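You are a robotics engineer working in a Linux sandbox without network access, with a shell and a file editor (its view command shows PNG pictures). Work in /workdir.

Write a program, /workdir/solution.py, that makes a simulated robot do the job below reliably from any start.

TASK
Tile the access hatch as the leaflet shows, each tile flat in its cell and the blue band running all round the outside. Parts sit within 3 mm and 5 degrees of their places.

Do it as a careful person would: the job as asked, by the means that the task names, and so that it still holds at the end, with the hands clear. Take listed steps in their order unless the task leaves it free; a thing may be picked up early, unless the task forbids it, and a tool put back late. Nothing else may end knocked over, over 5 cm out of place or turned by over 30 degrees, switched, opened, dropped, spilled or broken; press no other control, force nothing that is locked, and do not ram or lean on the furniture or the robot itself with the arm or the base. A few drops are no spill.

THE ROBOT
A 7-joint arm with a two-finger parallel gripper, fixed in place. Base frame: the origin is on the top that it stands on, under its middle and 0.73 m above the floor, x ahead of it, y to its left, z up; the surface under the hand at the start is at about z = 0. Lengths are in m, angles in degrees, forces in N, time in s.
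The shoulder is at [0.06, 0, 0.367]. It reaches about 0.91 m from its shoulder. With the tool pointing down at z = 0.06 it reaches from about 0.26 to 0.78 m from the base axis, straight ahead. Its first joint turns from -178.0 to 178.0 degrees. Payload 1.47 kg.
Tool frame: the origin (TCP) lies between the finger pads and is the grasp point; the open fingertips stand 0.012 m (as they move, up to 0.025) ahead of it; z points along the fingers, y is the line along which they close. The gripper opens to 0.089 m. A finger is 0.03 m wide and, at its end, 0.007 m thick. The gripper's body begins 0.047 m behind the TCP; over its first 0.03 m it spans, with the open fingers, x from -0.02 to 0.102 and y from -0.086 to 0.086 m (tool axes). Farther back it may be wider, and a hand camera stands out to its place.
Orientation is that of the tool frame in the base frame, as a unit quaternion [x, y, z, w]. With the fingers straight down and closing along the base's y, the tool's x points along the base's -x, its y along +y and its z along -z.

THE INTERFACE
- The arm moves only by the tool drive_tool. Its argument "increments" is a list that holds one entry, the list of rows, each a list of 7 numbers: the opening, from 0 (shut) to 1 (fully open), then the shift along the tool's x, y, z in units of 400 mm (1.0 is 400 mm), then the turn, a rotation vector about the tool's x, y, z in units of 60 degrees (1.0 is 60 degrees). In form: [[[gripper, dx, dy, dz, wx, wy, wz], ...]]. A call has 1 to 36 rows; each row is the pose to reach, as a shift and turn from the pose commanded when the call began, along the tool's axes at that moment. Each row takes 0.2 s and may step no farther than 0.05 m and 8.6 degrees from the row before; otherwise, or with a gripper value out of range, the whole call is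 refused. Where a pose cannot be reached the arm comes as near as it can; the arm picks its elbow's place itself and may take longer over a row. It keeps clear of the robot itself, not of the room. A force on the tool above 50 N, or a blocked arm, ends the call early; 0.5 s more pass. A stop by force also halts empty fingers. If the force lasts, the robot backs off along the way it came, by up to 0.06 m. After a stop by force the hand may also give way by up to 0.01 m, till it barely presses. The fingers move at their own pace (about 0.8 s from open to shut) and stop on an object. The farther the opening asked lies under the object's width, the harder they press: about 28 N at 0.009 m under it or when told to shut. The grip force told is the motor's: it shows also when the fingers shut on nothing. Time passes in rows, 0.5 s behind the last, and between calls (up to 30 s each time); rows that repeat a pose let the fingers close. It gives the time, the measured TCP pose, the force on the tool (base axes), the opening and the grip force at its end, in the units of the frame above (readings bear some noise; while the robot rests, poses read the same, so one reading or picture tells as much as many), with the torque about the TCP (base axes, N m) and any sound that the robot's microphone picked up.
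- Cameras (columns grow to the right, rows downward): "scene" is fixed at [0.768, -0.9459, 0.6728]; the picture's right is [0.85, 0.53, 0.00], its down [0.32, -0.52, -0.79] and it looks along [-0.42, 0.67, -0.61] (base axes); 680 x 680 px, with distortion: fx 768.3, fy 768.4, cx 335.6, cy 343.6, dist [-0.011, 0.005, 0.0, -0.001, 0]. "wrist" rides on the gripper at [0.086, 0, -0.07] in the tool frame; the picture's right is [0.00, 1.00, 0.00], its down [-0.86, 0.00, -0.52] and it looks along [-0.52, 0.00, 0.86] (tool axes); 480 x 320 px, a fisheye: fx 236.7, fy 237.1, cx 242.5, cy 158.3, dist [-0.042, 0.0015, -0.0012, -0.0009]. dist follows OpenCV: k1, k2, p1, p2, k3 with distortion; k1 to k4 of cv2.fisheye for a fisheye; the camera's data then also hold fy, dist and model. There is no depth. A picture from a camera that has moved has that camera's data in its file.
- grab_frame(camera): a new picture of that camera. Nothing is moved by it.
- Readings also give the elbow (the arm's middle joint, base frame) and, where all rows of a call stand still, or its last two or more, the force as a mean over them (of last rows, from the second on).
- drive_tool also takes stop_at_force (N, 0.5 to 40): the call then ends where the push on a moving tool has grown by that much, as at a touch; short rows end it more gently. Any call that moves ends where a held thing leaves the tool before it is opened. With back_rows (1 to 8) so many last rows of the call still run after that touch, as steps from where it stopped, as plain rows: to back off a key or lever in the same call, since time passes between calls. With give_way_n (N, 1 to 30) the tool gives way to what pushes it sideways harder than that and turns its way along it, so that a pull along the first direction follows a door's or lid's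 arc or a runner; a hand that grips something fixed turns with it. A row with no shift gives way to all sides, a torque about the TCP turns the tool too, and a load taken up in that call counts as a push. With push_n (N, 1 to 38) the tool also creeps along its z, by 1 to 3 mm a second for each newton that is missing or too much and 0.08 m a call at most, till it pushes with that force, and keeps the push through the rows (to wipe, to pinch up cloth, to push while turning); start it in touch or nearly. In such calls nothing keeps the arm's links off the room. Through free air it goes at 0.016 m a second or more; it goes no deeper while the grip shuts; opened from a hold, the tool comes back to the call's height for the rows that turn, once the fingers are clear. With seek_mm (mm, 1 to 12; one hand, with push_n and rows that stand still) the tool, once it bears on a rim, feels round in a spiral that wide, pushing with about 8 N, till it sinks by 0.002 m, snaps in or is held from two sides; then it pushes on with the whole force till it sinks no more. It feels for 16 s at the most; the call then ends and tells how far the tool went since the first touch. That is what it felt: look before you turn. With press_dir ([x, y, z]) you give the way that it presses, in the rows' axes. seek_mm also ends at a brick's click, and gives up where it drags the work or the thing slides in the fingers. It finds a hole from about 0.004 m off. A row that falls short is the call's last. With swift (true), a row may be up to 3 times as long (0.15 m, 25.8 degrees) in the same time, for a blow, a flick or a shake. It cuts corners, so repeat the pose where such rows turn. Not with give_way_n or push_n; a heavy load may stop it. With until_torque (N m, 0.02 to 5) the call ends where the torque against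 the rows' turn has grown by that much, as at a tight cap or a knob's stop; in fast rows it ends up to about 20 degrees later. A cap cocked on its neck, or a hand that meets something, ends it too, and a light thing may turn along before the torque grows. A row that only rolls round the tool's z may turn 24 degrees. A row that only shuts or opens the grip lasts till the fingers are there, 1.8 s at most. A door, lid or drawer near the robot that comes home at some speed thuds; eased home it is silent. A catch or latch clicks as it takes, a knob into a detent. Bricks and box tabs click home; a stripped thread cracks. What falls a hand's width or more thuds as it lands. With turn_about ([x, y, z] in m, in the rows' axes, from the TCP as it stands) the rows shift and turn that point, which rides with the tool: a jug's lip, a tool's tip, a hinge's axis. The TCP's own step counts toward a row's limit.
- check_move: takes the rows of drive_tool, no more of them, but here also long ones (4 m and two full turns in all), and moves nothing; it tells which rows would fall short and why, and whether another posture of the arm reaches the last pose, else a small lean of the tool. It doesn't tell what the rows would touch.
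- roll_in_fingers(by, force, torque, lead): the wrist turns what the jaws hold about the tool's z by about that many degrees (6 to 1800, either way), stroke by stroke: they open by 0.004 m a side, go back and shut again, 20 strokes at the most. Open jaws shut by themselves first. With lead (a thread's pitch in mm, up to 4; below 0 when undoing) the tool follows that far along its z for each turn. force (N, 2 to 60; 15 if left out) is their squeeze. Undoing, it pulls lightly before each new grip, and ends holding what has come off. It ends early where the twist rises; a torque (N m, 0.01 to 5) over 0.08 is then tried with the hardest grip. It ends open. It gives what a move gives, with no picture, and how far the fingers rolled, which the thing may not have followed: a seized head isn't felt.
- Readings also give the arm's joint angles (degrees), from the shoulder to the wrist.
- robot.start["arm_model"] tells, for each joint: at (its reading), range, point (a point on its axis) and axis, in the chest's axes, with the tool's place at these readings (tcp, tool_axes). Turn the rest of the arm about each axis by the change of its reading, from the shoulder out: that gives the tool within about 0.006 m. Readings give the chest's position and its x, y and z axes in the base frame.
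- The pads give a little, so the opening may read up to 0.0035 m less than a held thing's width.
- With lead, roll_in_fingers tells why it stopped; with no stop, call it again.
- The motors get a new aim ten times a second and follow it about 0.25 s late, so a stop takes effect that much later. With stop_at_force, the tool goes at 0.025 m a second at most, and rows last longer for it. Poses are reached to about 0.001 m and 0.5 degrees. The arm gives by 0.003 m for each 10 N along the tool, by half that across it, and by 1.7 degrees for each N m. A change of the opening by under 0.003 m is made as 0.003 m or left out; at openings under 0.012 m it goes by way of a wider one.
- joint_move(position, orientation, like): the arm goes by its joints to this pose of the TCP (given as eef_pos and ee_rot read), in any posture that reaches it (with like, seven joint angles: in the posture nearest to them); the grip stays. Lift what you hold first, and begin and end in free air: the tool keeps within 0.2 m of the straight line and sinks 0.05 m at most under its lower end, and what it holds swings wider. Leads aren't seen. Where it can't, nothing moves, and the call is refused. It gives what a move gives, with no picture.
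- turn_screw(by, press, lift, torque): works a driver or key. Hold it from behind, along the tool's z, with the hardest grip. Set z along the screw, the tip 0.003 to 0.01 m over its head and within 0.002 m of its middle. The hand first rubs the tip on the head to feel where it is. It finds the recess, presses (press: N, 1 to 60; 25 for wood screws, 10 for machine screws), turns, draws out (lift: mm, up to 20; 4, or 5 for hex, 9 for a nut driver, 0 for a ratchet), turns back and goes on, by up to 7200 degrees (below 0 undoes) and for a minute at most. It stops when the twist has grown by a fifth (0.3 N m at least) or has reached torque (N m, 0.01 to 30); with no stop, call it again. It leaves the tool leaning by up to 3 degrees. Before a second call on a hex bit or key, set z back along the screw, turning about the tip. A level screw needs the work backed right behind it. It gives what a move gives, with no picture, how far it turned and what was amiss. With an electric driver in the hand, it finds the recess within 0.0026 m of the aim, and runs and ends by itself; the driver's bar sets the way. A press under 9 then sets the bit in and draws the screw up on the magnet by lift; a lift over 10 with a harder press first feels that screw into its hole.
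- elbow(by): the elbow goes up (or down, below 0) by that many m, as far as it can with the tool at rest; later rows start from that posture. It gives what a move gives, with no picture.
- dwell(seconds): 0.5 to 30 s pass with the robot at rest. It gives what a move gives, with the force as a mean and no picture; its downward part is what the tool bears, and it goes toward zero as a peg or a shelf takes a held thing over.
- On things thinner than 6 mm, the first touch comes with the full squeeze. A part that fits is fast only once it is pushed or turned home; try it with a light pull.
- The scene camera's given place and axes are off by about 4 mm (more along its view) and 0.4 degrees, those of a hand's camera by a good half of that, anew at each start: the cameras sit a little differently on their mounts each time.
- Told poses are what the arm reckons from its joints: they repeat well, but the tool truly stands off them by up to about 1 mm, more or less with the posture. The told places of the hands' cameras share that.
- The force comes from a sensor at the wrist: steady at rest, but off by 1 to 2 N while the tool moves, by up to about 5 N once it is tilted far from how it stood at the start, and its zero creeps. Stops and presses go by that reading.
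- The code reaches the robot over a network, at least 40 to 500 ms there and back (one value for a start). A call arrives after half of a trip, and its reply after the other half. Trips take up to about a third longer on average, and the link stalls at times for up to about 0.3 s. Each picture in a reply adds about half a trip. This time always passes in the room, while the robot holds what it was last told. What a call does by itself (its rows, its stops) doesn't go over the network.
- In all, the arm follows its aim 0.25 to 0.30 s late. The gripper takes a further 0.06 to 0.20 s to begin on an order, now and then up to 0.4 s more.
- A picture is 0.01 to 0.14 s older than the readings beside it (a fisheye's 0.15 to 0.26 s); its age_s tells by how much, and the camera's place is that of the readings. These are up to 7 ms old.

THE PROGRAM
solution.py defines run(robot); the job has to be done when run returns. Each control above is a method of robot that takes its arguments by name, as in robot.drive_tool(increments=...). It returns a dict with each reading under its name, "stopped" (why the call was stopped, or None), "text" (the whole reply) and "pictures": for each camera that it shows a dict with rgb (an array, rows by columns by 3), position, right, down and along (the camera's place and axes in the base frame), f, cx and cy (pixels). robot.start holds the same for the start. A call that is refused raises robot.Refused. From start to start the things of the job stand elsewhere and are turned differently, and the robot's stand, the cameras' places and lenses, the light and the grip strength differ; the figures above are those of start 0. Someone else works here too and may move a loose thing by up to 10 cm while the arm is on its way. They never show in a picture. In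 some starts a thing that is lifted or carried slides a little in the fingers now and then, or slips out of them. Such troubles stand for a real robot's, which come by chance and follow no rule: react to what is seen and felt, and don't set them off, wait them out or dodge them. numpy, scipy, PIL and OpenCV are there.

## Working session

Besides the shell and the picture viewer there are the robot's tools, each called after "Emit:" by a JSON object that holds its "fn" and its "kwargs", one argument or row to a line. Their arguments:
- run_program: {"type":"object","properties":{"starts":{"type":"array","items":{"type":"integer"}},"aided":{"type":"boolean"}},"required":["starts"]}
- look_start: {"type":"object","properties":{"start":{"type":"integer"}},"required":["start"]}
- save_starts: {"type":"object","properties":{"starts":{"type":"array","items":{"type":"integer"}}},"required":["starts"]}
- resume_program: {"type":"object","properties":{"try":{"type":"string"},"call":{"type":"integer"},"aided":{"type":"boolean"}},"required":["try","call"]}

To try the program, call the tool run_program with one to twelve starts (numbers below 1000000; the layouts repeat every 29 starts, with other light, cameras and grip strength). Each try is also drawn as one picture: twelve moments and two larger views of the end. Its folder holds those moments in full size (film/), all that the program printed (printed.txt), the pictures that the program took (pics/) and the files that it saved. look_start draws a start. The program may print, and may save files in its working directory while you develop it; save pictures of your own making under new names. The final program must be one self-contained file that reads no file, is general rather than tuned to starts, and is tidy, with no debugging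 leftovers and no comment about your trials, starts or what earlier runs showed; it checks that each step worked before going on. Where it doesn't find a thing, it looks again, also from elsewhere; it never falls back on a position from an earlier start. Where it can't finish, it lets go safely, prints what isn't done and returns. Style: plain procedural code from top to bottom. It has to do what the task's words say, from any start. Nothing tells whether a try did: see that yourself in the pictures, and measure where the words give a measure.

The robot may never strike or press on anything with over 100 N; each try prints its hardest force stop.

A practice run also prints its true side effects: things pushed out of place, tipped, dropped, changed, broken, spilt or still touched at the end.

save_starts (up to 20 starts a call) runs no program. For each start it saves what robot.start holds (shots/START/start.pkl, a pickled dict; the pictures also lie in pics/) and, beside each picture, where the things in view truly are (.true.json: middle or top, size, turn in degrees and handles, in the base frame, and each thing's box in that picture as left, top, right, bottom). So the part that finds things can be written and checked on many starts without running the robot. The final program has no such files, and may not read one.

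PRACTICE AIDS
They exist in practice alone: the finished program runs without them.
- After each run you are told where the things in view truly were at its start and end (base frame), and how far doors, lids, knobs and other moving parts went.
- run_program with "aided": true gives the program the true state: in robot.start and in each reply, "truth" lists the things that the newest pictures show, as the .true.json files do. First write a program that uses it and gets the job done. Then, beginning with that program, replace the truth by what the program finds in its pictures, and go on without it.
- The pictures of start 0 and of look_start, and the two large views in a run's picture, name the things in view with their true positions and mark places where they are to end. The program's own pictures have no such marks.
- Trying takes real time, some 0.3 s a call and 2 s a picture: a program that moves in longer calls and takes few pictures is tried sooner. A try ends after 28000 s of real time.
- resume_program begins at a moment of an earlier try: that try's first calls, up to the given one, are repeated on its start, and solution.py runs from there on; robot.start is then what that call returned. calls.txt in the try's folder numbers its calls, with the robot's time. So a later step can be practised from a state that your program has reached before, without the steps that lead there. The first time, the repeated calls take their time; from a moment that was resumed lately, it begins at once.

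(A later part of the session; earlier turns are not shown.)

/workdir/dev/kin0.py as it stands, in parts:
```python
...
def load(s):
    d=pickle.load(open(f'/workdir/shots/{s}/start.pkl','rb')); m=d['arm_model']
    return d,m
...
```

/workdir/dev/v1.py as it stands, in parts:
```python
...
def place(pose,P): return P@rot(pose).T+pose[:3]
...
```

View /workdir/pics/w1.png

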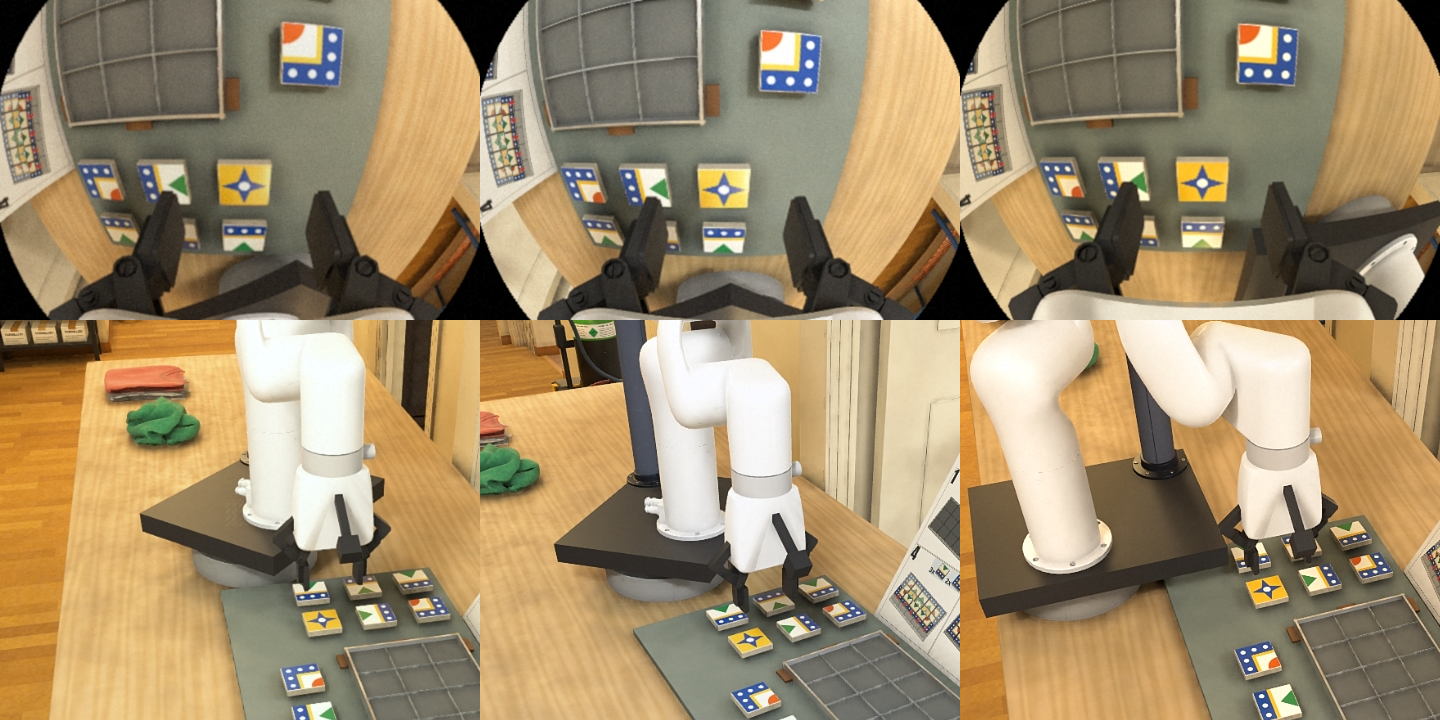

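```bash
cd /workdir/dev; cat > p1_head.py <<'EOF'
"""Tile the access hatch row by row, as its leaflet shows.

The hand camera finds the hatch and the tiles by fitting their edges.  Each tile is pinched by
the top of its sides, measured against the hatch while it hangs over its cell, lowered between
the ribs and then looked at again.  Poses are 4 x 4 matrices in the base frame.  A tile's origin
is the middle of its face; the hatch's is the middle of the finished face, with y to the leaflet.
"""
from types import SimpleNamespace

import cv2
import numpy as np
from scipy.optimize import least_squares
from scipy.spatial.transform import Rotation

MM = 0.001

# The kit.  Depths are under the finished face of the hatch.
TILE, THICK, PITCH = 52 * MM, 10 * MM, 55.2 * MM
RIM_X, RIM_Y, RIM_WIDTH = 140.2 * MM, 85.0 * MM, 3.2 * MM
RIM_DEPTH, RIB_DEPTH, BOARD_DEPTH = 4 * MM, 6 * MM, 17 * MM
REST, REST_HEIGHT = 36 * MM, 6 * MM
FACE_HEIGHT = 29 * MM
LEAFLET_FOOT, LEAFLET_SLOPE, LEAFLET_HALF = 0.125, 0.56, 0.215

# The leaflet's steps: (column, row, kind, turn).  Unturned, the blue band runs along a border
# tile's +y side and along a corner tile's +y and -x sides.  In each row every other tile goes
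# first, while there is room for the fingers beside it.
PATTERN = [
    (-2, 1, "corner", 0), (2, 1, "corner", -90), (0, 1, "border", 0),
    (-1, 1, "border", 0), (1, 1, "border", 0),
    (-2, 0, "border", 90), (2, 0, "border", -90), (0, 0, "star", 0),
    (-1, 0, "flower", 0), (1, 0, "flower", 0),
    (-2, -1, "corner", 90), (2, -1, "corner", 180), (0, -1, "border", 180),
    (-1, -1, "border", 180), (1, -1, "border", 180),
]
ALIKE_TURNS = {"border": [0], "corner": [0], "star": [0, 90, 180, 270], "flower": [0, 90, 180, 270]}

# The robot.
SHOULDER = np.array([0.06, 0.0, 0.367])
WRIST_BACK, WRIST_ASIDE, WRIST_RANGE = 0.247, 0.076, (0.128, 0.641)
FULL_OPENING, FINGER_WIDTH, FINGER_THICK = 88.9 * MM, 30 * MM, 7 * MM
SQUEEZE = 40 * MM
DOWN = np.diag([1.0, -1.0, -1.0, 1.0])
UP = np.array([0.0, 0.0, 1.0])


class Stuck(Exception):
    """The job cannot go on."""


# ---------------------------------------------------------------- poses

def pose(x=0.0, y=0.0, z=0.0, yaw=0.0, pitch=0.0):
    result = np.eye(4)
    result[:3, :3] = Rotation.from_euler("ZY", [yaw, pitch], degrees=True).as_matrix()
    result[:3, 3] = x, y, z
    return result


def nudged(frame, step):
    """The frame shifted by step[:3] and turned about its origin by the rotation vector step[3:]."""
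    result = frame.copy()
    result[:3, :3] = cv2.Rodrigues(np.array(step[3:], float))[0] @ frame[:3, :3]
    result[:3, 3] += step[:3]
    return result


def raised(frame, height):
    return pose(z=height) @ frame


def relative(frame, other):
    return np.linalg.inv(frame) @ other


def carry(frame, points):
    return points @ frame[:3, :3].T + frame[:3, 3]


def heading(frame):
    return np.degrees(np.arctan2(frame[1, 0], frame[0, 0]))


def tilt(frame):
    return np.degrees(np.arccos(min(1.0, abs(frame[2, 2]))))


def wrapped(angle, period=360):
    return (angle + period / 2) % period - period / 2


def apart(frame, other):
    return np.linalg.norm(frame[:2, 3] - other[:2, 3])


def turn_between(frame, other):
    return Rotation.from_matrix(frame[:3, :3].T @ other[:3, :3]).as_rotvec(degrees=True)


def lattice(xs, ys, zs):
    return np.stack(np.meshgrid(xs, ys, zs), -1).reshape(-1, 3).astype(float)


EOF
cat > p2_vision.py <<'EOF'
# ---------------------------------------------------------------- what the things look like

WHITE, BLUE, YELLOW = (240, 235, 215), (45, 75, 155), (245, 190, 45)
GREEN, RED = (50, 135, 65), (230, 85, 35)


def box(right, top, left=-30.0):
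    return np.array([[left, -30.0], [right, -30.0], [right, top], [left, top]])


def star(points, outer, inner, x=0.0, y=0.0):
    angles = np.arange(2 * points) * np.pi / points
    radii = np.tile([outer, inner], points)
    return np.c_[x + radii * np.cos(angles), y + radii * np.sin(angles)]


def disc(x, y, radius):
    return star(16, radius, radius, x, y)


# Each glaze as coloured outlines in mm, painted one over the other.
GLAZES = {
    "border": [(BLUE, box(30, 30)), (YELLOW, box(30, 7.22)), (WHITE, box(30, 2.16)),
               (GREEN, np.array([[-14.86, -25.1], [14.86, -25.1], [0, -5.17]]))]
    + [(WHITE, disc(x, 16.07, 3.7)) for x in (-16.67, 0, 16.67)],
    "corner": [(BLUE, box(30, 30)), (YELLOW, box(30, 7.22, -7.22)), (WHITE, box(30, 2.16, -2.16)),
               (RED, disc(25.1, -25.1, 17.1))]
    + [(WHITE, disc(x, 16.07, 3.7)) for x in (-16.07, 0, 16.63)]
    + [(WHITE, disc(-16.07, y, 3.7)) for y in (-16.63, 0)],
    "star": [(GREEN, box(30, 30)), (WHITE, star(8, 22.58, 15.3)), (RED, disc(0, 0, 7.5))],
    "flower": [(YELLOW, box(30, 30)), (BLUE, star(4, 23.19, 8.55)), (WHITE, disc(0, 0, 5.77))],
}


def outline_points(corners, step):
    """Points along a closed outline, and its outward normals there."""
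    points, normals = [], []
    for a, b in zip(corners, np.roll(corners, -1, 0)):
        length = np.linalg.norm(b - a)
        count = max(1, int(length / step))
        points += [a + (b - a) * (k + 0.5) / count for k in range(count)]
        normals += [np.array([b[1] - a[1], a[0] - b[0]]) / length] * count
    return np.array(points), np.array(normals)


def tile_model(glaze):
    """A tile's edges with the change of colour across each, and a small picture of its face."""
    face = np.zeros((600, 600, 3), np.uint8)
    for colour, corners in glaze:
        cv2.fillPoly(face, [np.round(corners * 160 + 4792).astype(np.int32)], colour, shift=4)
    face = face.astype(np.float32)
    points, normals = map(np.vstack, zip(*(outline_points(c, 1.2) for _, c in glaze[1:])))

    def colour_at(offset):
        column, row = np.clip((points + offset * normals + 30) * 10, 0, 599).astype(int).T
        return face[row, column]

    change = colour_at(0.3) - colour_at(-0.3)
    keep = (np.abs(points).max(1) < 23) & change.any(1)
    keep &= (colour_at(0.3) == colour_at(2)).all(1) & (colour_at(-0.3) == colour_at(-2)).all(1)
    return SimpleNamespace(
        points=np.pad(points[keep] * MM, ((0, 0), (0, 1))),
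        normals=np.pad(normals[keep], ((0, 0), (0, 1))),
        change=change[keep] / np.linalg.norm(change[keep], axis=1, keepdims=True),
        width=0.0, face=cv2.resize(face[60:540, 60:540], (24, 24), interpolation=cv2.INTER_AREA))


def rim_model():
    """The middle line of the hatch's bright rim."""
    corners = np.array([[-1, -1], [1, -1], [1, 1], [-1, 1]]) * [RIM_X, RIM_Y]
    points, normals = outline_points(corners, 2 * MM)
    keep = (np.abs(points) < [RIM_X - 6 * MM, RIM_Y - 6 * MM]).any(1)
    return SimpleNamespace(
        points=np.c_[points[keep], np.full(keep.sum(), -RIM_DEPTH)],
        normals=np.pad(normals[keep], ((0, 0), (0, 1))),
        change=np.full((keep.sum(), 3), 3 ** -0.5), width=RIM_WIDTH)


MODELS = {kind: tile_model(glaze) for kind, glaze in GLAZES.items()}
RIM = rim_model()
TILE_BODY = lattice(np.linspace(-0.5, 0.5, 5) * TILE, np.linspace(-0.5, 0.5, 5) * TILE, [-THICK, 0])


# ---------------------------------------------------------------- pictures

def make_view(picture, mount=np.zeros(6)):
    view = SimpleNamespace(**picture)
    view.image = np.asarray(view.rgb, np.float32)
    view.clear = np.full(view.image.shape[:2], 255, np.uint8)
    if view.model == "fisheye":
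        rows, columns = np.indices(view.clear.shape)
        view.clear[np.hypot(columns - view.cx, rows - view.cy) > 0.96 * view.f] = 0
    set_mount(view, mount)
    return view


def set_mount(view, mount):
    """Place the camera as told, corrected by a shift and a turn in its own axes."""
    left, _, right = np.linalg.svd([view.right, view.down, view.along])
    told = left @ right
    view.origin = view.position + mount[:3] @ told
    view.axes = cv2.Rodrigues(np.array(mount[3:]))[0] @ told


def project(view, points):
    x, y, z = np.moveaxis((points - view.origin) @ view.axes.T, -1, 0)
    k = view.dist
    if view.model == "fisheye":
        radius = np.hypot(x, y) + 1e-12
        angle = np.minimum(np.arctan2(radius, z), 1.5)
        scale = angle * np.polyval([k[3], k[2], k[1], k[0], 1], angle ** 2) / radius
        x, y = x * scale, y * scale
    else:
        x, y = (np.clip(c / np.maximum(z, 1e-6), -1, 1) for c in (x, y))
        square = x * x + y * y
        scale = np.polyval([k[4], k[1], k[0], 1], square)
        x, y = (x * scale + 2 * k[2] * x * y + k[3] * (square + 2 * x * x),
                y * scale + 2 * k[3] * x * y + k[2] * (square + 2 * y * y))
    return np.stack([view.f * x + view.cx, view.fy * y + view.cy], -1)


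def sample(image, pixels, method=cv2.INTER_CUBIC):
    pixels = np.atleast_3d(pixels) if pixels.ndim == 3 else pixels[None]
    return cv2.remap(image, pixels.astype(np.float32), None, method)


def hide(view, clear, body):
    """Strike from the mask what a convex body covers in the picture."""
    hull = cv2.convexHull(np.round(project(view, body)).astype(np.int32))
    cv2.fillConvexPoly(clear, hull, 0)
    cv2.polylines(clear, [hull], True, 0, 3)


def hide_hand(view, tool, opening):
    view.clear[int(view.cy + 0.54 * view.f):] = 0
    tip, half = tip_reach(opening), opening / 2
    across = [-FINGER_WIDTH / 2, FINGER_WIDTH / 2]
    end = lattice(across, [half, half + FINGER_THICK], [tip])
    middle = lattice(across, [half, half + 0.014], [tip - 0.04])
    knuckle = lattice([-0.018, 0.018], [half, 0.075], [-0.06])
    for side in ([1, 1, 1], [1, -1, 1]):
        hide(view, view.clear, carry(tool, np.vstack([end, middle]) * side))
        hide(view, view.clear, carry(tool, np.vstack([middle, knuckle]) * side))


def top_view(view, frame, half_x, half_y, step=2 * MM):
    """The frame's xy plane as from straight above (rows along y), and where it is in sight."""
    xs, ys = (np.arange(-half + step / 2, half, step) for half in (half_x, half_y))
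    pixels = project(view, carry(frame, lattice(xs, ys, [0]))).reshape(len(ys), len(xs), 2)
    return sample(view.image, pixels, cv2.INTER_LINEAR), sample(view.clear, pixels, cv2.INTER_NEAREST) > 0


def turned_view(image, frame, yaw):
    """A square top view turned about its middle, and the pose for each of its pixels."""
    middle = (len(image) - 1) / 2
    matrix = cv2.getRotationMatrix2D((middle, middle), float(yaw), 1.0)

    def pose_at(column, row):
        return frame @ pose(yaw=yaw) @ pose((column - middle) * 2 * MM, (row - middle) * 2 * MM)

    return cv2.warpAffine(image, matrix, image.shape[1::-1]), pose_at


# ---------------------------------------------------------------- fitting edges

def find_edges(view, model, frame, reach, clear):
    """Search the picture across each of the model's edges, up to `reach` from where it should be."""
    points, normals = carry(frame, model.points), model.normals @ frame[:3, :3].T
    pixels = project(view, points)
    along = project(view, points + 1e-4 * np.cross(frame[:3, 2], normals)) - pixels
    across = along[:, ::-1] * [1, -1] / (np.linalg.norm(along, axis=1, keepdims=True) + 1e-12)
    scale = np.sum((project(view, points + 1e-4 * normals) - pixels) * across, 1) / 1e-4
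    across, scale = across * np.sign(scale)[:, None], np.abs(scale)
    span = np.clip(reach * scale, 1.5, 30)[:, None]
    count = int(2 * span.max()) + 5
    steps = np.arange(-count, count + 1) * 0.5

    def slope(shift):
        places = pixels[:, None] + (steps + shift)[..., None] * across[:, None]
        profile = np.einsum("ijk,ik->ij", sample(view.image, places), model.change)
        return cv2.filter2D(profile, -1, np.array([[-0.2, -0.4, -0.4, 0, 0.4, 0.4, 0.2]]))

    if model.width:
        half = np.maximum(model.width * scale / 2, 1.0)[:, None]
        rise, fall = (np.maximum(s, 0) for s in (slope(-half), -slope(half)))
        response = np.sqrt(rise * fall)
    else:
        response = slope(0)
    liking = np.where(np.abs(steps) <= span, response * (1 - 0.3 * (steps / span) ** 2), -np.inf)
    peak = liking.argmax(1)
    before, best, after = (response[np.arange(len(peak)), peak + k] for k in (-1, 0, 1))
    between = np.clip((before - after) / (2 * np.minimum(before - 2 * best + after, -1e-6)), -1, 1)
    in_sight = sample(clear, pixels, cv2.INTER_NEAREST)[0] > 0
    found = in_sight & (best > 10) & (1.05 * best >= np.maximum(before, after))
    return SimpleNamespace(
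        view=view, points=model.points[found], across=across[found], in_sight=in_sight,
        pixels=(pixels + (steps[peak] + 0.5 * between)[:, None] * across)[found],
        weight=np.minimum(best[found] / 40, 1.0))


def misfit(edges, frame):
    return np.sum((project(edges.view, carry(frame, edges.points)) - edges.pixels) * edges.across, 1)


def spread(shift, height, turn, lean):
    """How far a guessed pose may be off, given in mm and degrees."""
    return np.r_[np.array([shift, shift, height]) * MM, np.radians([lean, lean, turn])]


def fit(view, model, guess, doubt, clear=None):
    """The pose near the guess at which the model's edges match the picture, and how well they do."""
    clear = view.clear if clear is None else clear
    step = np.zeros(6)
    reach = np.clip(2 * doubt[0], 2 * MM, 6 * MM)
    for share in (1.0, 0.7, 0.45, 0.25, 0.2):
        edges = find_edges(view, model, nudged(guess, step), max(share * reach, MM), clear)
        if len(edges.points) < 15:
            return SimpleNamespace(frame=guess, edges=edges, match=0.0, seen=0.0)
        for _ in range(3):
            error = misfit(edges, nudged(guess, step))
            slopes = np.stack([misfit(edges, nudged(guess, step + d)) - error for d in np.eye(6) * 1e-5], 1) / 1e-5
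            weight = 2 * edges.weight / (1 + (error / max(0.3, 1.5 * np.median(np.abs(error)))) ** 2)
            normal = slopes.T @ (slopes * weight[:, None]) + np.diag(doubt ** -2.0)
            step = step - np.linalg.solve(normal, slopes.T @ (weight * error) + step / doubt ** 2)
    frame = nudged(guess, step)
    match = np.sum(np.abs(misfit(edges, frame)) < 0.7) / edges.in_sight.sum()
    return SimpleNamespace(frame=frame, edges=edges, match=match, seen=edges.in_sight.mean())


def likeness(view, kind, frame):
    """The correlation between a tile's glaze and what the picture shows at its place."""
    shown, in_sight = top_view(view, frame, 24 * MM, 24 * MM)
    if in_sight.mean() < 0.4:
        return 0.0
    a, b = (face[in_sight] - face[in_sight].mean(0) for face in (shown, MODELS[kind].face))
    return np.sum(a * b) / (np.linalg.norm(a) * np.linalg.norm(b) + 1e-6)


def fit_tile(view, kind, guess, doubt):
    """The fit of a tile near the guess, or None where the picture doesn't bear it out."""
    found = fit(view, MODELS[kind], guess, doubt)
    found.kind, found.likeness = kind, likeness(view, kind, found.frame)
    found.distance = np.linalg.norm(found.frame[:3, 3] - view.origin)
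    return found if found.seen > 0.55 and found.match > 0.6 and found.likeness > 0.6 else None


# ---------------------------------------------------------------- searching

def search_hatch(view, middle, half):
    """Likely poses of the hatch, best first: a thin bright line along all four sides of its rim."""
    image, in_sight = top_view(view, raised(middle, -RIM_DEPTH), half, half)
    grey = np.log(image.mean(2) + 10)
    grey[~in_sight] = grey.max()
    size_x, size_y = round(RIM_X / 2 / MM), round(RIM_Y / 2 / MM)
    candidates = []
    for yaw in np.arange(0, 180, 1.5):
        turned, pose_at = turned_view(grey, middle, yaw)
        sides = []
        for axis, offset, run in ((0, size_y, (2 * size_x - 9, 1)), (1, size_x, (1, 2 * size_y - 9))):
            flank = np.maximum(np.roll(turned, 3, axis), np.roll(turned, -3, axis))
            line = np.clip((turned - flank) / 0.15, 0, 1)
            line = cv2.blur(cv2.dilate(line, np.ones((3, 3))), run)
            sides += [np.roll(line, offset, axis), np.roll(line, -offset, axis)]
        _, score, _, where = cv2.minMaxLoc(sum(sides) / 4)
        candidates.append((score, pose_at(*where)))
    candidates.sort(key=lambda c: -c[0])
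    return [frame for score, frame in candidates[:4] if score > 0.4]


def facing_leaflet(view, hatch):
    """The hatch's pose with y to the leaflet, whose white sheet makes that side the brighter."""
    def brightness(frame):
        strip, in_sight = top_view(view, frame @ pose(y=0.175, z=-BOARD_DEPTH), 0.13, 0.035)
        return np.median(strip[in_sight].min(1)) if in_sight.mean() > 0.2 else np.nan

    other = hatch @ pose(yaw=180)
    contrast = brightness(hatch) / brightness(other)
    return hatch if contrast > 1.1 else other if contrast < 0.9 else None


def search_tiles(view, middle, half):
    """All tiles that the picture shows within `half` of the middle."""
    image, in_sight = top_view(view, middle, half, half)
    image[~in_sight] = np.median(image[in_sight], 0) if in_sight.any() else 0
    candidates = []
    for yaw in range(0, 90, 10):
        turned, pose_at = turned_view(image, middle, yaw)
        varied = cv2.blur(np.abs(turned - cv2.blur(turned, (9, 9))).sum(2), (24, 24))[12:-11, 12:-11] > 20
        for kind, model in MODELS.items():
            for quarter in range(4 // len(ALIKE_TURNS[kind])):
                face = np.ascontiguousarray(np.rot90(model.face, -quarter))
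                score = cv2.matchTemplate(turned, face, cv2.TM_CCOEFF_NORMED) * varied
                peaks = (score > 0.55) & (score == cv2.dilate(score, np.ones((15, 15))))
                candidates += [(score[row, column], kind, pose_at(column + 11.5, row + 11.5) @ pose(yaw=90 * quarter))
                               for row, column in np.argwhere(peaks)]
    tiles, tried = [], []
    for _, kind, guess in sorted(candidates, key=lambda c: -c[0]):
        if any(apart(guess, t.frame) < 0.03 for t in tiles) or sum(apart(guess, g) < 0.02 for g in tried) > 2:
            continue
        tried.append(guess)
        found = fit_tile(view, kind, guess, spread(5, 5, 5, 4))
        if found and -0.014 < found.frame[2, 3] - middle[2, 3] < 0.025:
            tiles.append(found)
    return tiles


EOF
cat > p3_tmp.py <<'EOF'
def tip_reach(opening):
    """How far the fingertips stand ahead of the TCP: they swing forward on links as they shut."""
    return np.sqrt(0.055 ** 2 - (opening / 2 - 0.009) ** 2) - 0.0299
EOF
cat p1_head.py p2_vision.py p3_tmp.py > vis.py
cat > t_det.py <<'EOF'
from vis import *
import pickle,json,time,sys
np.set_printoptions(precision=2,suppress=True,linewidth=150)
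for s in range(int(sys.argv[1]),int(sys.argv[2])):
    d=pickle.load(open(f'/workdir/shots/{s}/start.pkl','rb'))
    T=[t for t in json.load(open(f'/workdir/shots/{s}/pics/000_scene.true.json'))['things'] if t['name'].endswith(' tile')]
    yaw=T[0]['yaw']+90; star_=[t for t in T if 'star' in t['name']][0]
    H=pose(*star_['centre'][:2],0.029,yaw)@pose(-0.085,0.16)
    out=f'{s} '
    for cam in ('scene','wrist'):
        v=make_view(d['pictures'][cam])
        if cam=='wrist':
            tool=np.eye(4); tool[:3,:3]=Rotation.from_quat(d['ee_rot']).as_matrix(); tool[:3,3]=d['eef_pos']; hide_hand(v,tool,d['grip_width'])
            if s==0: cv2.imwrite('../pics/mask.png',(v.image*np.where(v.clear>0,1,0.5)[...,None]+(v.clear==0)[...,None]*[60,0,0])[...,::-1])
        t0=time.time()
        c=search_hatch(v,pose(0.3,0,0.029),0.8) if cam=='scene' else search_hatch(v,pose(*v.origin[:2],0.029)@pose(0.1),0.5)
        t1=time.time()
        out+=f'| {cam} '
        if c:
            f=max((fit(v,RIM,g,spread(4,3,2,0.3)) for g in c),key=lambda f:f.match*f.seen); h=facing_leaflet(v,f.frame); r=relative(H,f.frame if h is None else h)
            out+='%s yaw %.1f m %.2f s %.2f %s t%.1f'%(r[:3,3]*1e3,heading(r),f.match,f.seen,'NOSIDE' if h is None else '',t1-t0)
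        else: out+='none'
        if cam=='wrist':
            t0=time.time(); tl=search_tiles(v,H,0.42); bad=[]
            for f in tl:
                t=min(T,key=lambda t:apart(pose(*t['centre']),f.frame)); e=apart(pose(*t['centre']),f.frame); a=wrapped(heading(f.frame)-t['yaw'],360/len(ALIKE_TURNS[f.kind]))
                if e>0.015 or not t['name'].startswith(f.kind) or abs(a)>5: bad.append((f.kind,t['name'],round(e*1e3),round(a),round(f.likeness,2),round(f.match,2)))
            out+=f' tiles {len(tl)} bad {bad} t{time.time()-t0:.1f}'
    print(out,flush=True)
EOF
(python3 t_det.py 0 20 > o1.txt 2>&1 &  python3 t_det.py 20 40 > o2.txt 2>&1; wait); cat o1.txt o2.txt
```

```text
[ WARN:0@1.567] global loadsave.cpp:1063 imwrite_ Unsupported depth image for selected encoder is fallbacked to CV_8U.
0 | scene [ 7.77  0.09 -6.28] yaw -180.0 m 1.00 s 1.00 NOSIDE t1.1| wrist [-3.04 -1.56  4.6 ] yaw -180.0 m 1.00 s 1.00 NOSIDE t0.7 tiles 13 bad [] t2.2
1 | scene [9.52 0.04 0.61] yaw -0.3 m 0.99 s 1.00  t1.5| wrist [2.3  1.15 4.31] yaw -0.3 m 0.95 s 1.00  t0.3 tiles 15 bad [('border', 'corner tile', 116, -86, np.float32(0.7), np.float64(0.6))] t2.3
2 | scene [ 4.91 -4.32 -3.28] yaw 0.3 m 1.00 s 1.00  t1.3| wrist [-0.12  0.74 -1.59] yaw -179.9 m 1.00 s 1.00 NOSIDE t0.4 tiles 10 bad [] t2.2
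3 | scene [0.64 4.59 4.13] yaw -0.4 m 1.00 s 1.00 NOSIDE t1.0| wrist [-5.51 -2.01 -2.39] yaw -0.2 m 1.00 s 1.00 NOSIDE t0.4 tiles 15 bad [] t2.2
4 | scene [-6.72  0.42  3.  ] yaw -180.0 m 1.00 s 1.00 NOSIDE t1.2| wrist [-1.43 -1.11  0.63] yaw -0.0 m 1.00 s 0.87  t0.3 tiles 12 bad [] t1.8
5 | scene [-6.05 -4.9   1.62] yaw 0.2 m 0.96 s 1.00  t1.0| wrist [-1.26 -3.2   2.16] yaw 179.8 m 1.00 s 0.76  t0.4 tiles 10 bad [('border', 'border tile', 332, 168, np.float32(0.66), np.float64(0.76)), ('border', 'border tile', 310, 160, np.float32(0.62), np.float64(0.72)), ('border', 'border tile', 289, 168, np.float32(0.63), np.float64(0.67)), ('border', 'corner tile', 37, -91, np.float32(0.61), np.float64(0.67))] t2.0
6 | scene [-2.48 -6.27  6.32] yaw -0.5 m 1.00 s 1.00  t1.5| wrist [-2.46 -5.61  5.1 ] yaw -180.0 m 1.00 s 1.00 NOSIDE t0.4 tiles 9 bad [] t2.3
7 | scene [ 2.87 -7.22  3.09] yaw 0.2 m 1.00 s 1.00 NOSIDE t1.2| wrist [-0.51 -1.01  0.58] yaw 180.0 m 0.97 s 1.00 NOSIDE t0.4 tiles 7 bad [] t2.3
8 | scene [ 8.2  -6.57 -3.51] yaw 179.9 m 0.95 s 1.00 NOSIDE t1.1| wrist [ 0.03 -1.41 -0.57] yaw 179.9 m 1.00 s 0.95 NOSIDE t0.4 tiles 9 bad [] t2.0
9 | scene [ -6.63  -6.57 -10.04] yaw 0.5 m 1.00 s 1.00  t1.1| wrist [ 1.26 -0.98 -1.43] yaw 179.8 m 1.00 s 1.00 NOSIDE t0.4 tiles 6 bad [] t2.1
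10 | scene [ 5.28  0.21 -7.64] yaw 0.4 m 1.00 s 1.00  t1.0| wrist [ 1.94 -3.79 -0.07] yaw -0.1 m 1.00 s 0.88  t0.6 tiles 18 bad [('border', 'corner tile', 28, -92, np.float32(0.62), np.float64(0.66)), ('border', 'border tile', 137, 5, np.float32(0.74), np.float64(0.66)), ('border', 'border tile', 129, -2, np.float32(0.61), np.float64(0.65))] t2.3
11 | scene [-8.33 -2.82 -1.92] yaw 0.1 m 1.00 s 1.00  t1.1| wrist [-2.97  0.81  1.55] yaw -0.1 m 1.00 s 1.00 NOSIDE t0.6 tiles 12 bad [] t2.6
12 | scene [ 9.84 -2.82  0.52] yaw 179.9 m 1.00 s 1.00 NOSIDE t1.5| wrist [2.93 1.15 0.25] yaw 180.0 m 1.00 s 0.98  t0.7 tiles 6 bad [] t2.2
13 | scene [ 5.99 -2.21  5.65] yaw -0.2 m 1.00 s 1.00  t1.7| wrist [-3.14 -3.37 -0.63] yaw -179.9 m 1.00 s 1.00 NOSIDE t0.6 tiles 10 bad [] t2.2
14 | scene [ 3.81 -2.91 -1.4 ] yaw 0.0 m 0.95 s 1.00  t1.4| wrist [-2.18 -2.32 -2.1 ] yaw 179.7 m 1.00 s 1.00 NOSIDE t0.6 tiles 8 bad [] t2.3
15 | scene [ 9.45 -2.6  -1.62] yaw -179.9 m 0.90 s 1.00 NOSIDE t1.0| wrist [-0.32 -0.88  2.53] yaw 0.4 m 1.00 s 0.82  t0.5 tiles 9 bad [] t2.0
16 | scene [-1.4  -2.55  5.32] yaw 0.1 m 1.00 s 1.00  t1.2| wrist [ 0.45 -2.3   2.69] yaw 179.8 m 1.00 s 1.00 NOSIDE t0.6 tiles 10 bad [] t2.8
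17 | scene [ -0.91 -10.25   5.5 ] yaw 0.5 m 1.00 s 1.00  t1.3| wrist [-0.15 -0.9  -1.99] yaw 0.1 m 1.00 s 0.81  t0.5 tiles 12 bad [('border', 'corner tile', 315, 81, np.float32(0.63), np.float64(0.62))] t2.4
18 | scene [-6.27 -9.58 -4.09] yaw 179.9 m 1.00 s 1.00 NOSIDE t1.1| wrist [-3.69 -2.37 -1.11] yaw -0.1 m 1.00 s 1.00 NOSIDE t0.3 tiles 10 bad [] t2.3
19 | scene [-6.3  -4.49 -3.08] yaw 0.4 m 1.00 s 1.00  t1.1| wrist [-0.18 -1.96  0.08] yaw -0.4 m 1.00 s 1.00 NOSIDE t0.4 tiles 11 bad [] t2.3
20 | scene [ 1.33 -2.36 -0.18] yaw 0.3 m 1.00 s 1.00  t1.1| wrist [-4.38 -0.14  3.8 ] yaw -0.1 m 1.00 s 1.00 NOSIDE t0.6 tiles 11 bad [] t2.0
21 | scene [-0.1  -3.43  6.2 ] yaw 0.4 m 1.00 s 1.00  t1.1| wrist [-4.72 -1.98  0.33] yaw 0.1 m 0.99 s 0.66 NOSIDE t0.3 tiles 5 bad [('border', 'star tile', 274, -6, np.float32(0.6), np.float64(0.64))] t2.0
22 | scene [-7.79  4.07  5.01] yaw 0.3 m 1.00 s 1.00  t1.0| wrist [-1.22 -1.33 -1.56] yaw -0.1 m 0.95 s 1.00 NOSIDE t0.3 tiles 11 bad [] t2.1
23 | scene [-9.17 -9.11  3.09] yaw 0.3 m 1.00 s 1.00  t1.5| wrist [-3.03 -3.23 -0.21] yaw 0.0 m 1.00 s 0.72  t0.5 tiles 8 bad [] t2.0
24 | scene [44.5  69.68 -0.73] yaw -90.0 m 0.62 s 1.00  t1.0| wrist [-5.09 -1.36  4.05] yaw -179.8 m 0.98 s 1.00 NOSIDE t0.5 tiles 12 bad [] t2.2
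25 | scene [-6.45  2.06  1.13] yaw 0.6 m 1.00 s 1.00  t1.5| wrist [-0.33  1.1  -0.43] yaw -0.3 m 1.00 s 1.00 NOSIDE t0.3 tiles 9 bad [] t2.0
26 | scene [ 4.04 -4.06 -0.77] yaw -0.0 m 0.98 s 1.00  t1.1| wrist [-3.36 -0.84  5.24] yaw -0.1 m 1.00 s 0.69 NOSIDE t0.6 tiles 8 bad [] t1.9
27 | scene [-5.32  0.84  1.74] yaw -0.3 m 1.00 s 1.00 NOSIDE t1.1| wrist [-3.87 -1.49 -2.2 ] yaw -0.1 m 0.97 s 1.00 NOSIDE t0.4 tiles 13 bad [] t2.2
28 | scene [-0.11  3.48 -1.98] yaw -0.2 m 1.00 s 1.00  t1.0| wrist [-1.74 -0.21 -3.38] yaw -0.1 m 1.00 s 1.00 NOSIDE t0.5 tiles 15 bad [('border', 'border tile', 173, -133, np.float32(0.62), np.float64(0.66))] t2.2
29 | scene [-2.36  2.    4.24] yaw -0.1 m 1.00 s 1.00  t1.1| wrist [-1.16 -1.07  2.97] yaw 179.9 m 1.00 s 1.00 NOSIDE t0.4 tiles 8 bad [] t2.2
30 | scene [-5.26  6.39 -0.97] yaw -179.9 m 1.00 s 1.00 NOSIDE t1.1| wrist [ 0.77 -4.38 -0.91] yaw 179.8 m 1.00 s 1.00 NOSIDE t0.3 tiles 13 bad [('border', 'border tile', 154, 174, np.float32(0.61), np.float64(0.79)), ('border', 'corner tile', 237, -91, np.float32(0.63), np.float64(0.62))] t2.3
31 | scene [ -7.8  -13.89   2.46] yaw -179.7 m 0.97 s 1.00 NOSIDE t1.1| wrist [-0.38 -4.52  0.39] yaw -0.4 m 1.00 s 0.87  t0.5 tiles 16 bad [('border', 'corner tile', 30, -93, np.float32(0.6), np.float64(0.66))] t2.3
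32 | scene [ 6.37 -2.37  2.06] yaw -0.1 m 1.00 s 1.00  t1.1| wrist [-1.    0.99 -0.85] yaw 0.1 m 1.00 s 0.66  t0.4 tiles 9 bad [('border', 'border tile', 215, -2, np.float32(0.67), np.float64(0.64))] t2.0
33 | scene [ 9.98 -3.22 -0.89] yaw 0.1 m 1.00 s 1.00  t1.1| wrist [-0.18 -2.49 -1.35] yaw -0.1 m 1.00 s 1.00  t0.4 tiles 8 bad [] t2.4
34 | scene [ 5.04  1.57 -5.86] yaw 0.1 m 0.96 s 1.00  t1.2| wrist [ 0.37 -3.86  1.39] yaw -0.2 m 1.00 s 0.91  t0.5 tiles 15 bad [] t2.1
35 | scene [4.82 4.63 3.24] yaw 0.0 m 1.00 s 1.00  t1.4| wrist [-1.25 -2.6   0.38] yaw -0.4 m 0.99 s 0.85  t0.5 tiles 16 bad [('border', 'corner tile', 33, -93, np.float32(0.61), np.float64(0.7))] t2.2
36 | scene [-3.07  0.95 -0.62] yaw 0.0 m 1.00 s 1.00  t1.3| wrist [58.12 54.89 -4.18] yaw 89.8 m 0.65 s 1.00 NOSIDE t0.5 tiles 8 bad [] t2.3
37 | scene [-3.74 -2.94  2.52] yaw -0.1 m 1.00 s 1.00  t1.1| wrist [-3.52 -3.44  1.27] yaw -0.1 m 1.00 s 1.00  t0.5 tiles 12 bad [('border', 'border tile', 276, 165, np.float32(0.64), np.float64(0.77)), ('border', 'border tile', 287, 167, np.float32(0.61), np.float64(0.74))] t2.4
38 | scene [1.57 9.41 0.69] yaw 179.5 m 0.92 s 1.00 NOSIDE t1.3| wrist [-0.94 -1.9   0.95] yaw -0.1 m 1.00 s 0.88  t0.7 tiles 16 bad [('border', 'corner tile', 32, -92, np.float32(0.62), np.float64(0.66))] t2.4
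39 | scene [ 2.88 -7.68  3.88] yaw -179.8 m 1.00 s 1.00 NOSIDE t1.6| wrist [ 0.44 -4.27  0.27] yaw -0.2 m 0.95 s 0.87  t0.5 tiles 14 bad [] t2.1
```

```bash
cd /workdir; ls dev runs; cat dev/p1_head.py; cat dev/p3_tmp.py
```

```text
dev:
base0.py
base1.py
cal1.py
e1.py
e2.py
e3.py
geo0.py
kin0.py
mount3.npy
o1.txt
o2.txt
p1_head.py
p2_vision.py
p3_tmp.py
prof1.py
rect0.py
t_det.py
v1.py
vis.py

runs:
003_start3
004_start3
005_start3
006_start0
006_start1
006_start3
"""Tile the access hatch row by row, as its leaflet shows.

The hand camera finds the hatch and the tiles by fitting their edges.  Each tile is pinched by
the top of its sides, measured against the hatch while it hangs over its cell, lowered between
the ribs and then looked at again.  Poses are 4 x 4 matrices in the base frame.  A tile's origin
is the middle of its face; the hatch's is the middle of the finished face, with y to the leaflet.
"""
from types import SimpleNamespace

import cv2
import numpy as np
from scipy.optimize import least_squares
from scipy.spatial.transform import Rotation

MM = 0.001

# The kit.  Depths are under the finished face of the hatch.
TILE, THICK, PITCH = 52 * MM, 10 * MM, 55.2 * MM
RIM_X, RIM_Y, RIM_WIDTH = 140.2 * MM, 85.0 * MM, 3.2 * MM
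RIM_DEPTH, RIB_DEPTH, BOARD_DEPTH = 4 * MM, 6 * MM, 17 * MM
REST, REST_HEIGHT = 36 * MM, 6 * MM
FACE_HEIGHT = 29 * MM
LEAFLET_FOOT, LEAFLET_SLOPE, LEAFLET_HALF = 0.125, 0.56, 0.215

# The leaflet's steps: (column, row, kind, turn).  Unturned, the blue band runs along a border
# tile's +y side and along a corner tile's +y and -x sides.  In each row every other tile goes
# first, while there is room for the fingers beside it.
PATTERN = [
    (-2, 1, "corner", 0), (2, 1, "corner", -90), (0, 1, "border", 0),
    (-1, 1, "border", 0), (1, 1, "border", 0),
    (-2, 0, "border", 90), (2, 0, "border", -90), (0, 0, "star", 0),
    (-1, 0, "flower", 0), (1, 0, "flower", 0),
    (-2, -1, "corner", 90), (2, -1, "corner", 180), (0, -1, "border", 180),
    (-1, -1, "border", 180), (1, -1, "border", 180),
]
ALIKE_TURNS = {"border": [0], "corner": [0], "star": [0, 90, 180, 270], "flower": [0, 90, 180, 270]}

# The robot.
SHOULDER = np.array([0.06, 0.0, 0.367])
WRIST_BACK, WRIST_ASIDE, WRIST_RANGE = 0.247, 0.076, (0.128, 0.641)
FULL_OPENING, FINGER_WIDTH, FINGER_THICK = 88.9 * MM, 30 * MM, 7 * MM
SQUEEZE = 40 * MM
DOWN = np.diag([1.0, -1.0, -1.0, 1.0])
UP = np.array([0.0, 0.0, 1.0])


class Stuck(Exception):
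    """The job cannot go on."""


# ---------------------------------------------------------------- poses

def pose(x=0.0, y=0.0, z=0.0, yaw=0.0, pitch=0.0):
    result = np.eye(4)
    result[:3, :3] = Rotation.from_euler("ZY", [yaw, pitch], degrees=True).as_matrix()
    result[:3, 3] = x, y, z
    return result


def nudged(frame, step):
    """The frame shifted by step[:3] and turned about its origin by the rotation vector step[3:]."""
    result = frame.copy()
    result[:3, :3] = cv2.Rodrigues(np.array(step[3:], float))[0] @ frame[:3, :3]
    result[:3, 3] += step[:3]
    return result


def raised(frame, height):
    return pose(z=height) @ frame


def relative(frame, other):
    return np.linalg.inv(frame) @ other


def carry(frame, points):
    return points @ frame[:3, :3].T + frame[:3, 3]


def heading(frame):
    return np.degrees(np.arctan2(frame[1, 0], frame[0, 0]))


def tilt(frame):
    return np.degrees(np.arccos(min(1.0, abs(frame[2, 2]))))


def wrapped(angle, period=360):
    return (angle + period / 2) % period - period / 2


def apart(frame, other):
    return np.linalg.norm(frame[:2, 3] - other[:2, 3])


def turn_between(frame, other):
    return Rotation.from_matrix(frame[:3, :3].T @ other[:3, :3]).as_rotvec(degrees=True)


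def lattice(xs, ys, zs):
    return np.stack(np.meshgrid(xs, ys, zs), -1).reshape(-1, 3).astype(float)


def tip_reach(opening):
    """How far the fingertips stand ahead of the TCP: they swing forward on links as they shut."""
    return np.sqrt(0.055 ** 2 - (opening / 2 - 0.009) ** 2) - 0.0299
```

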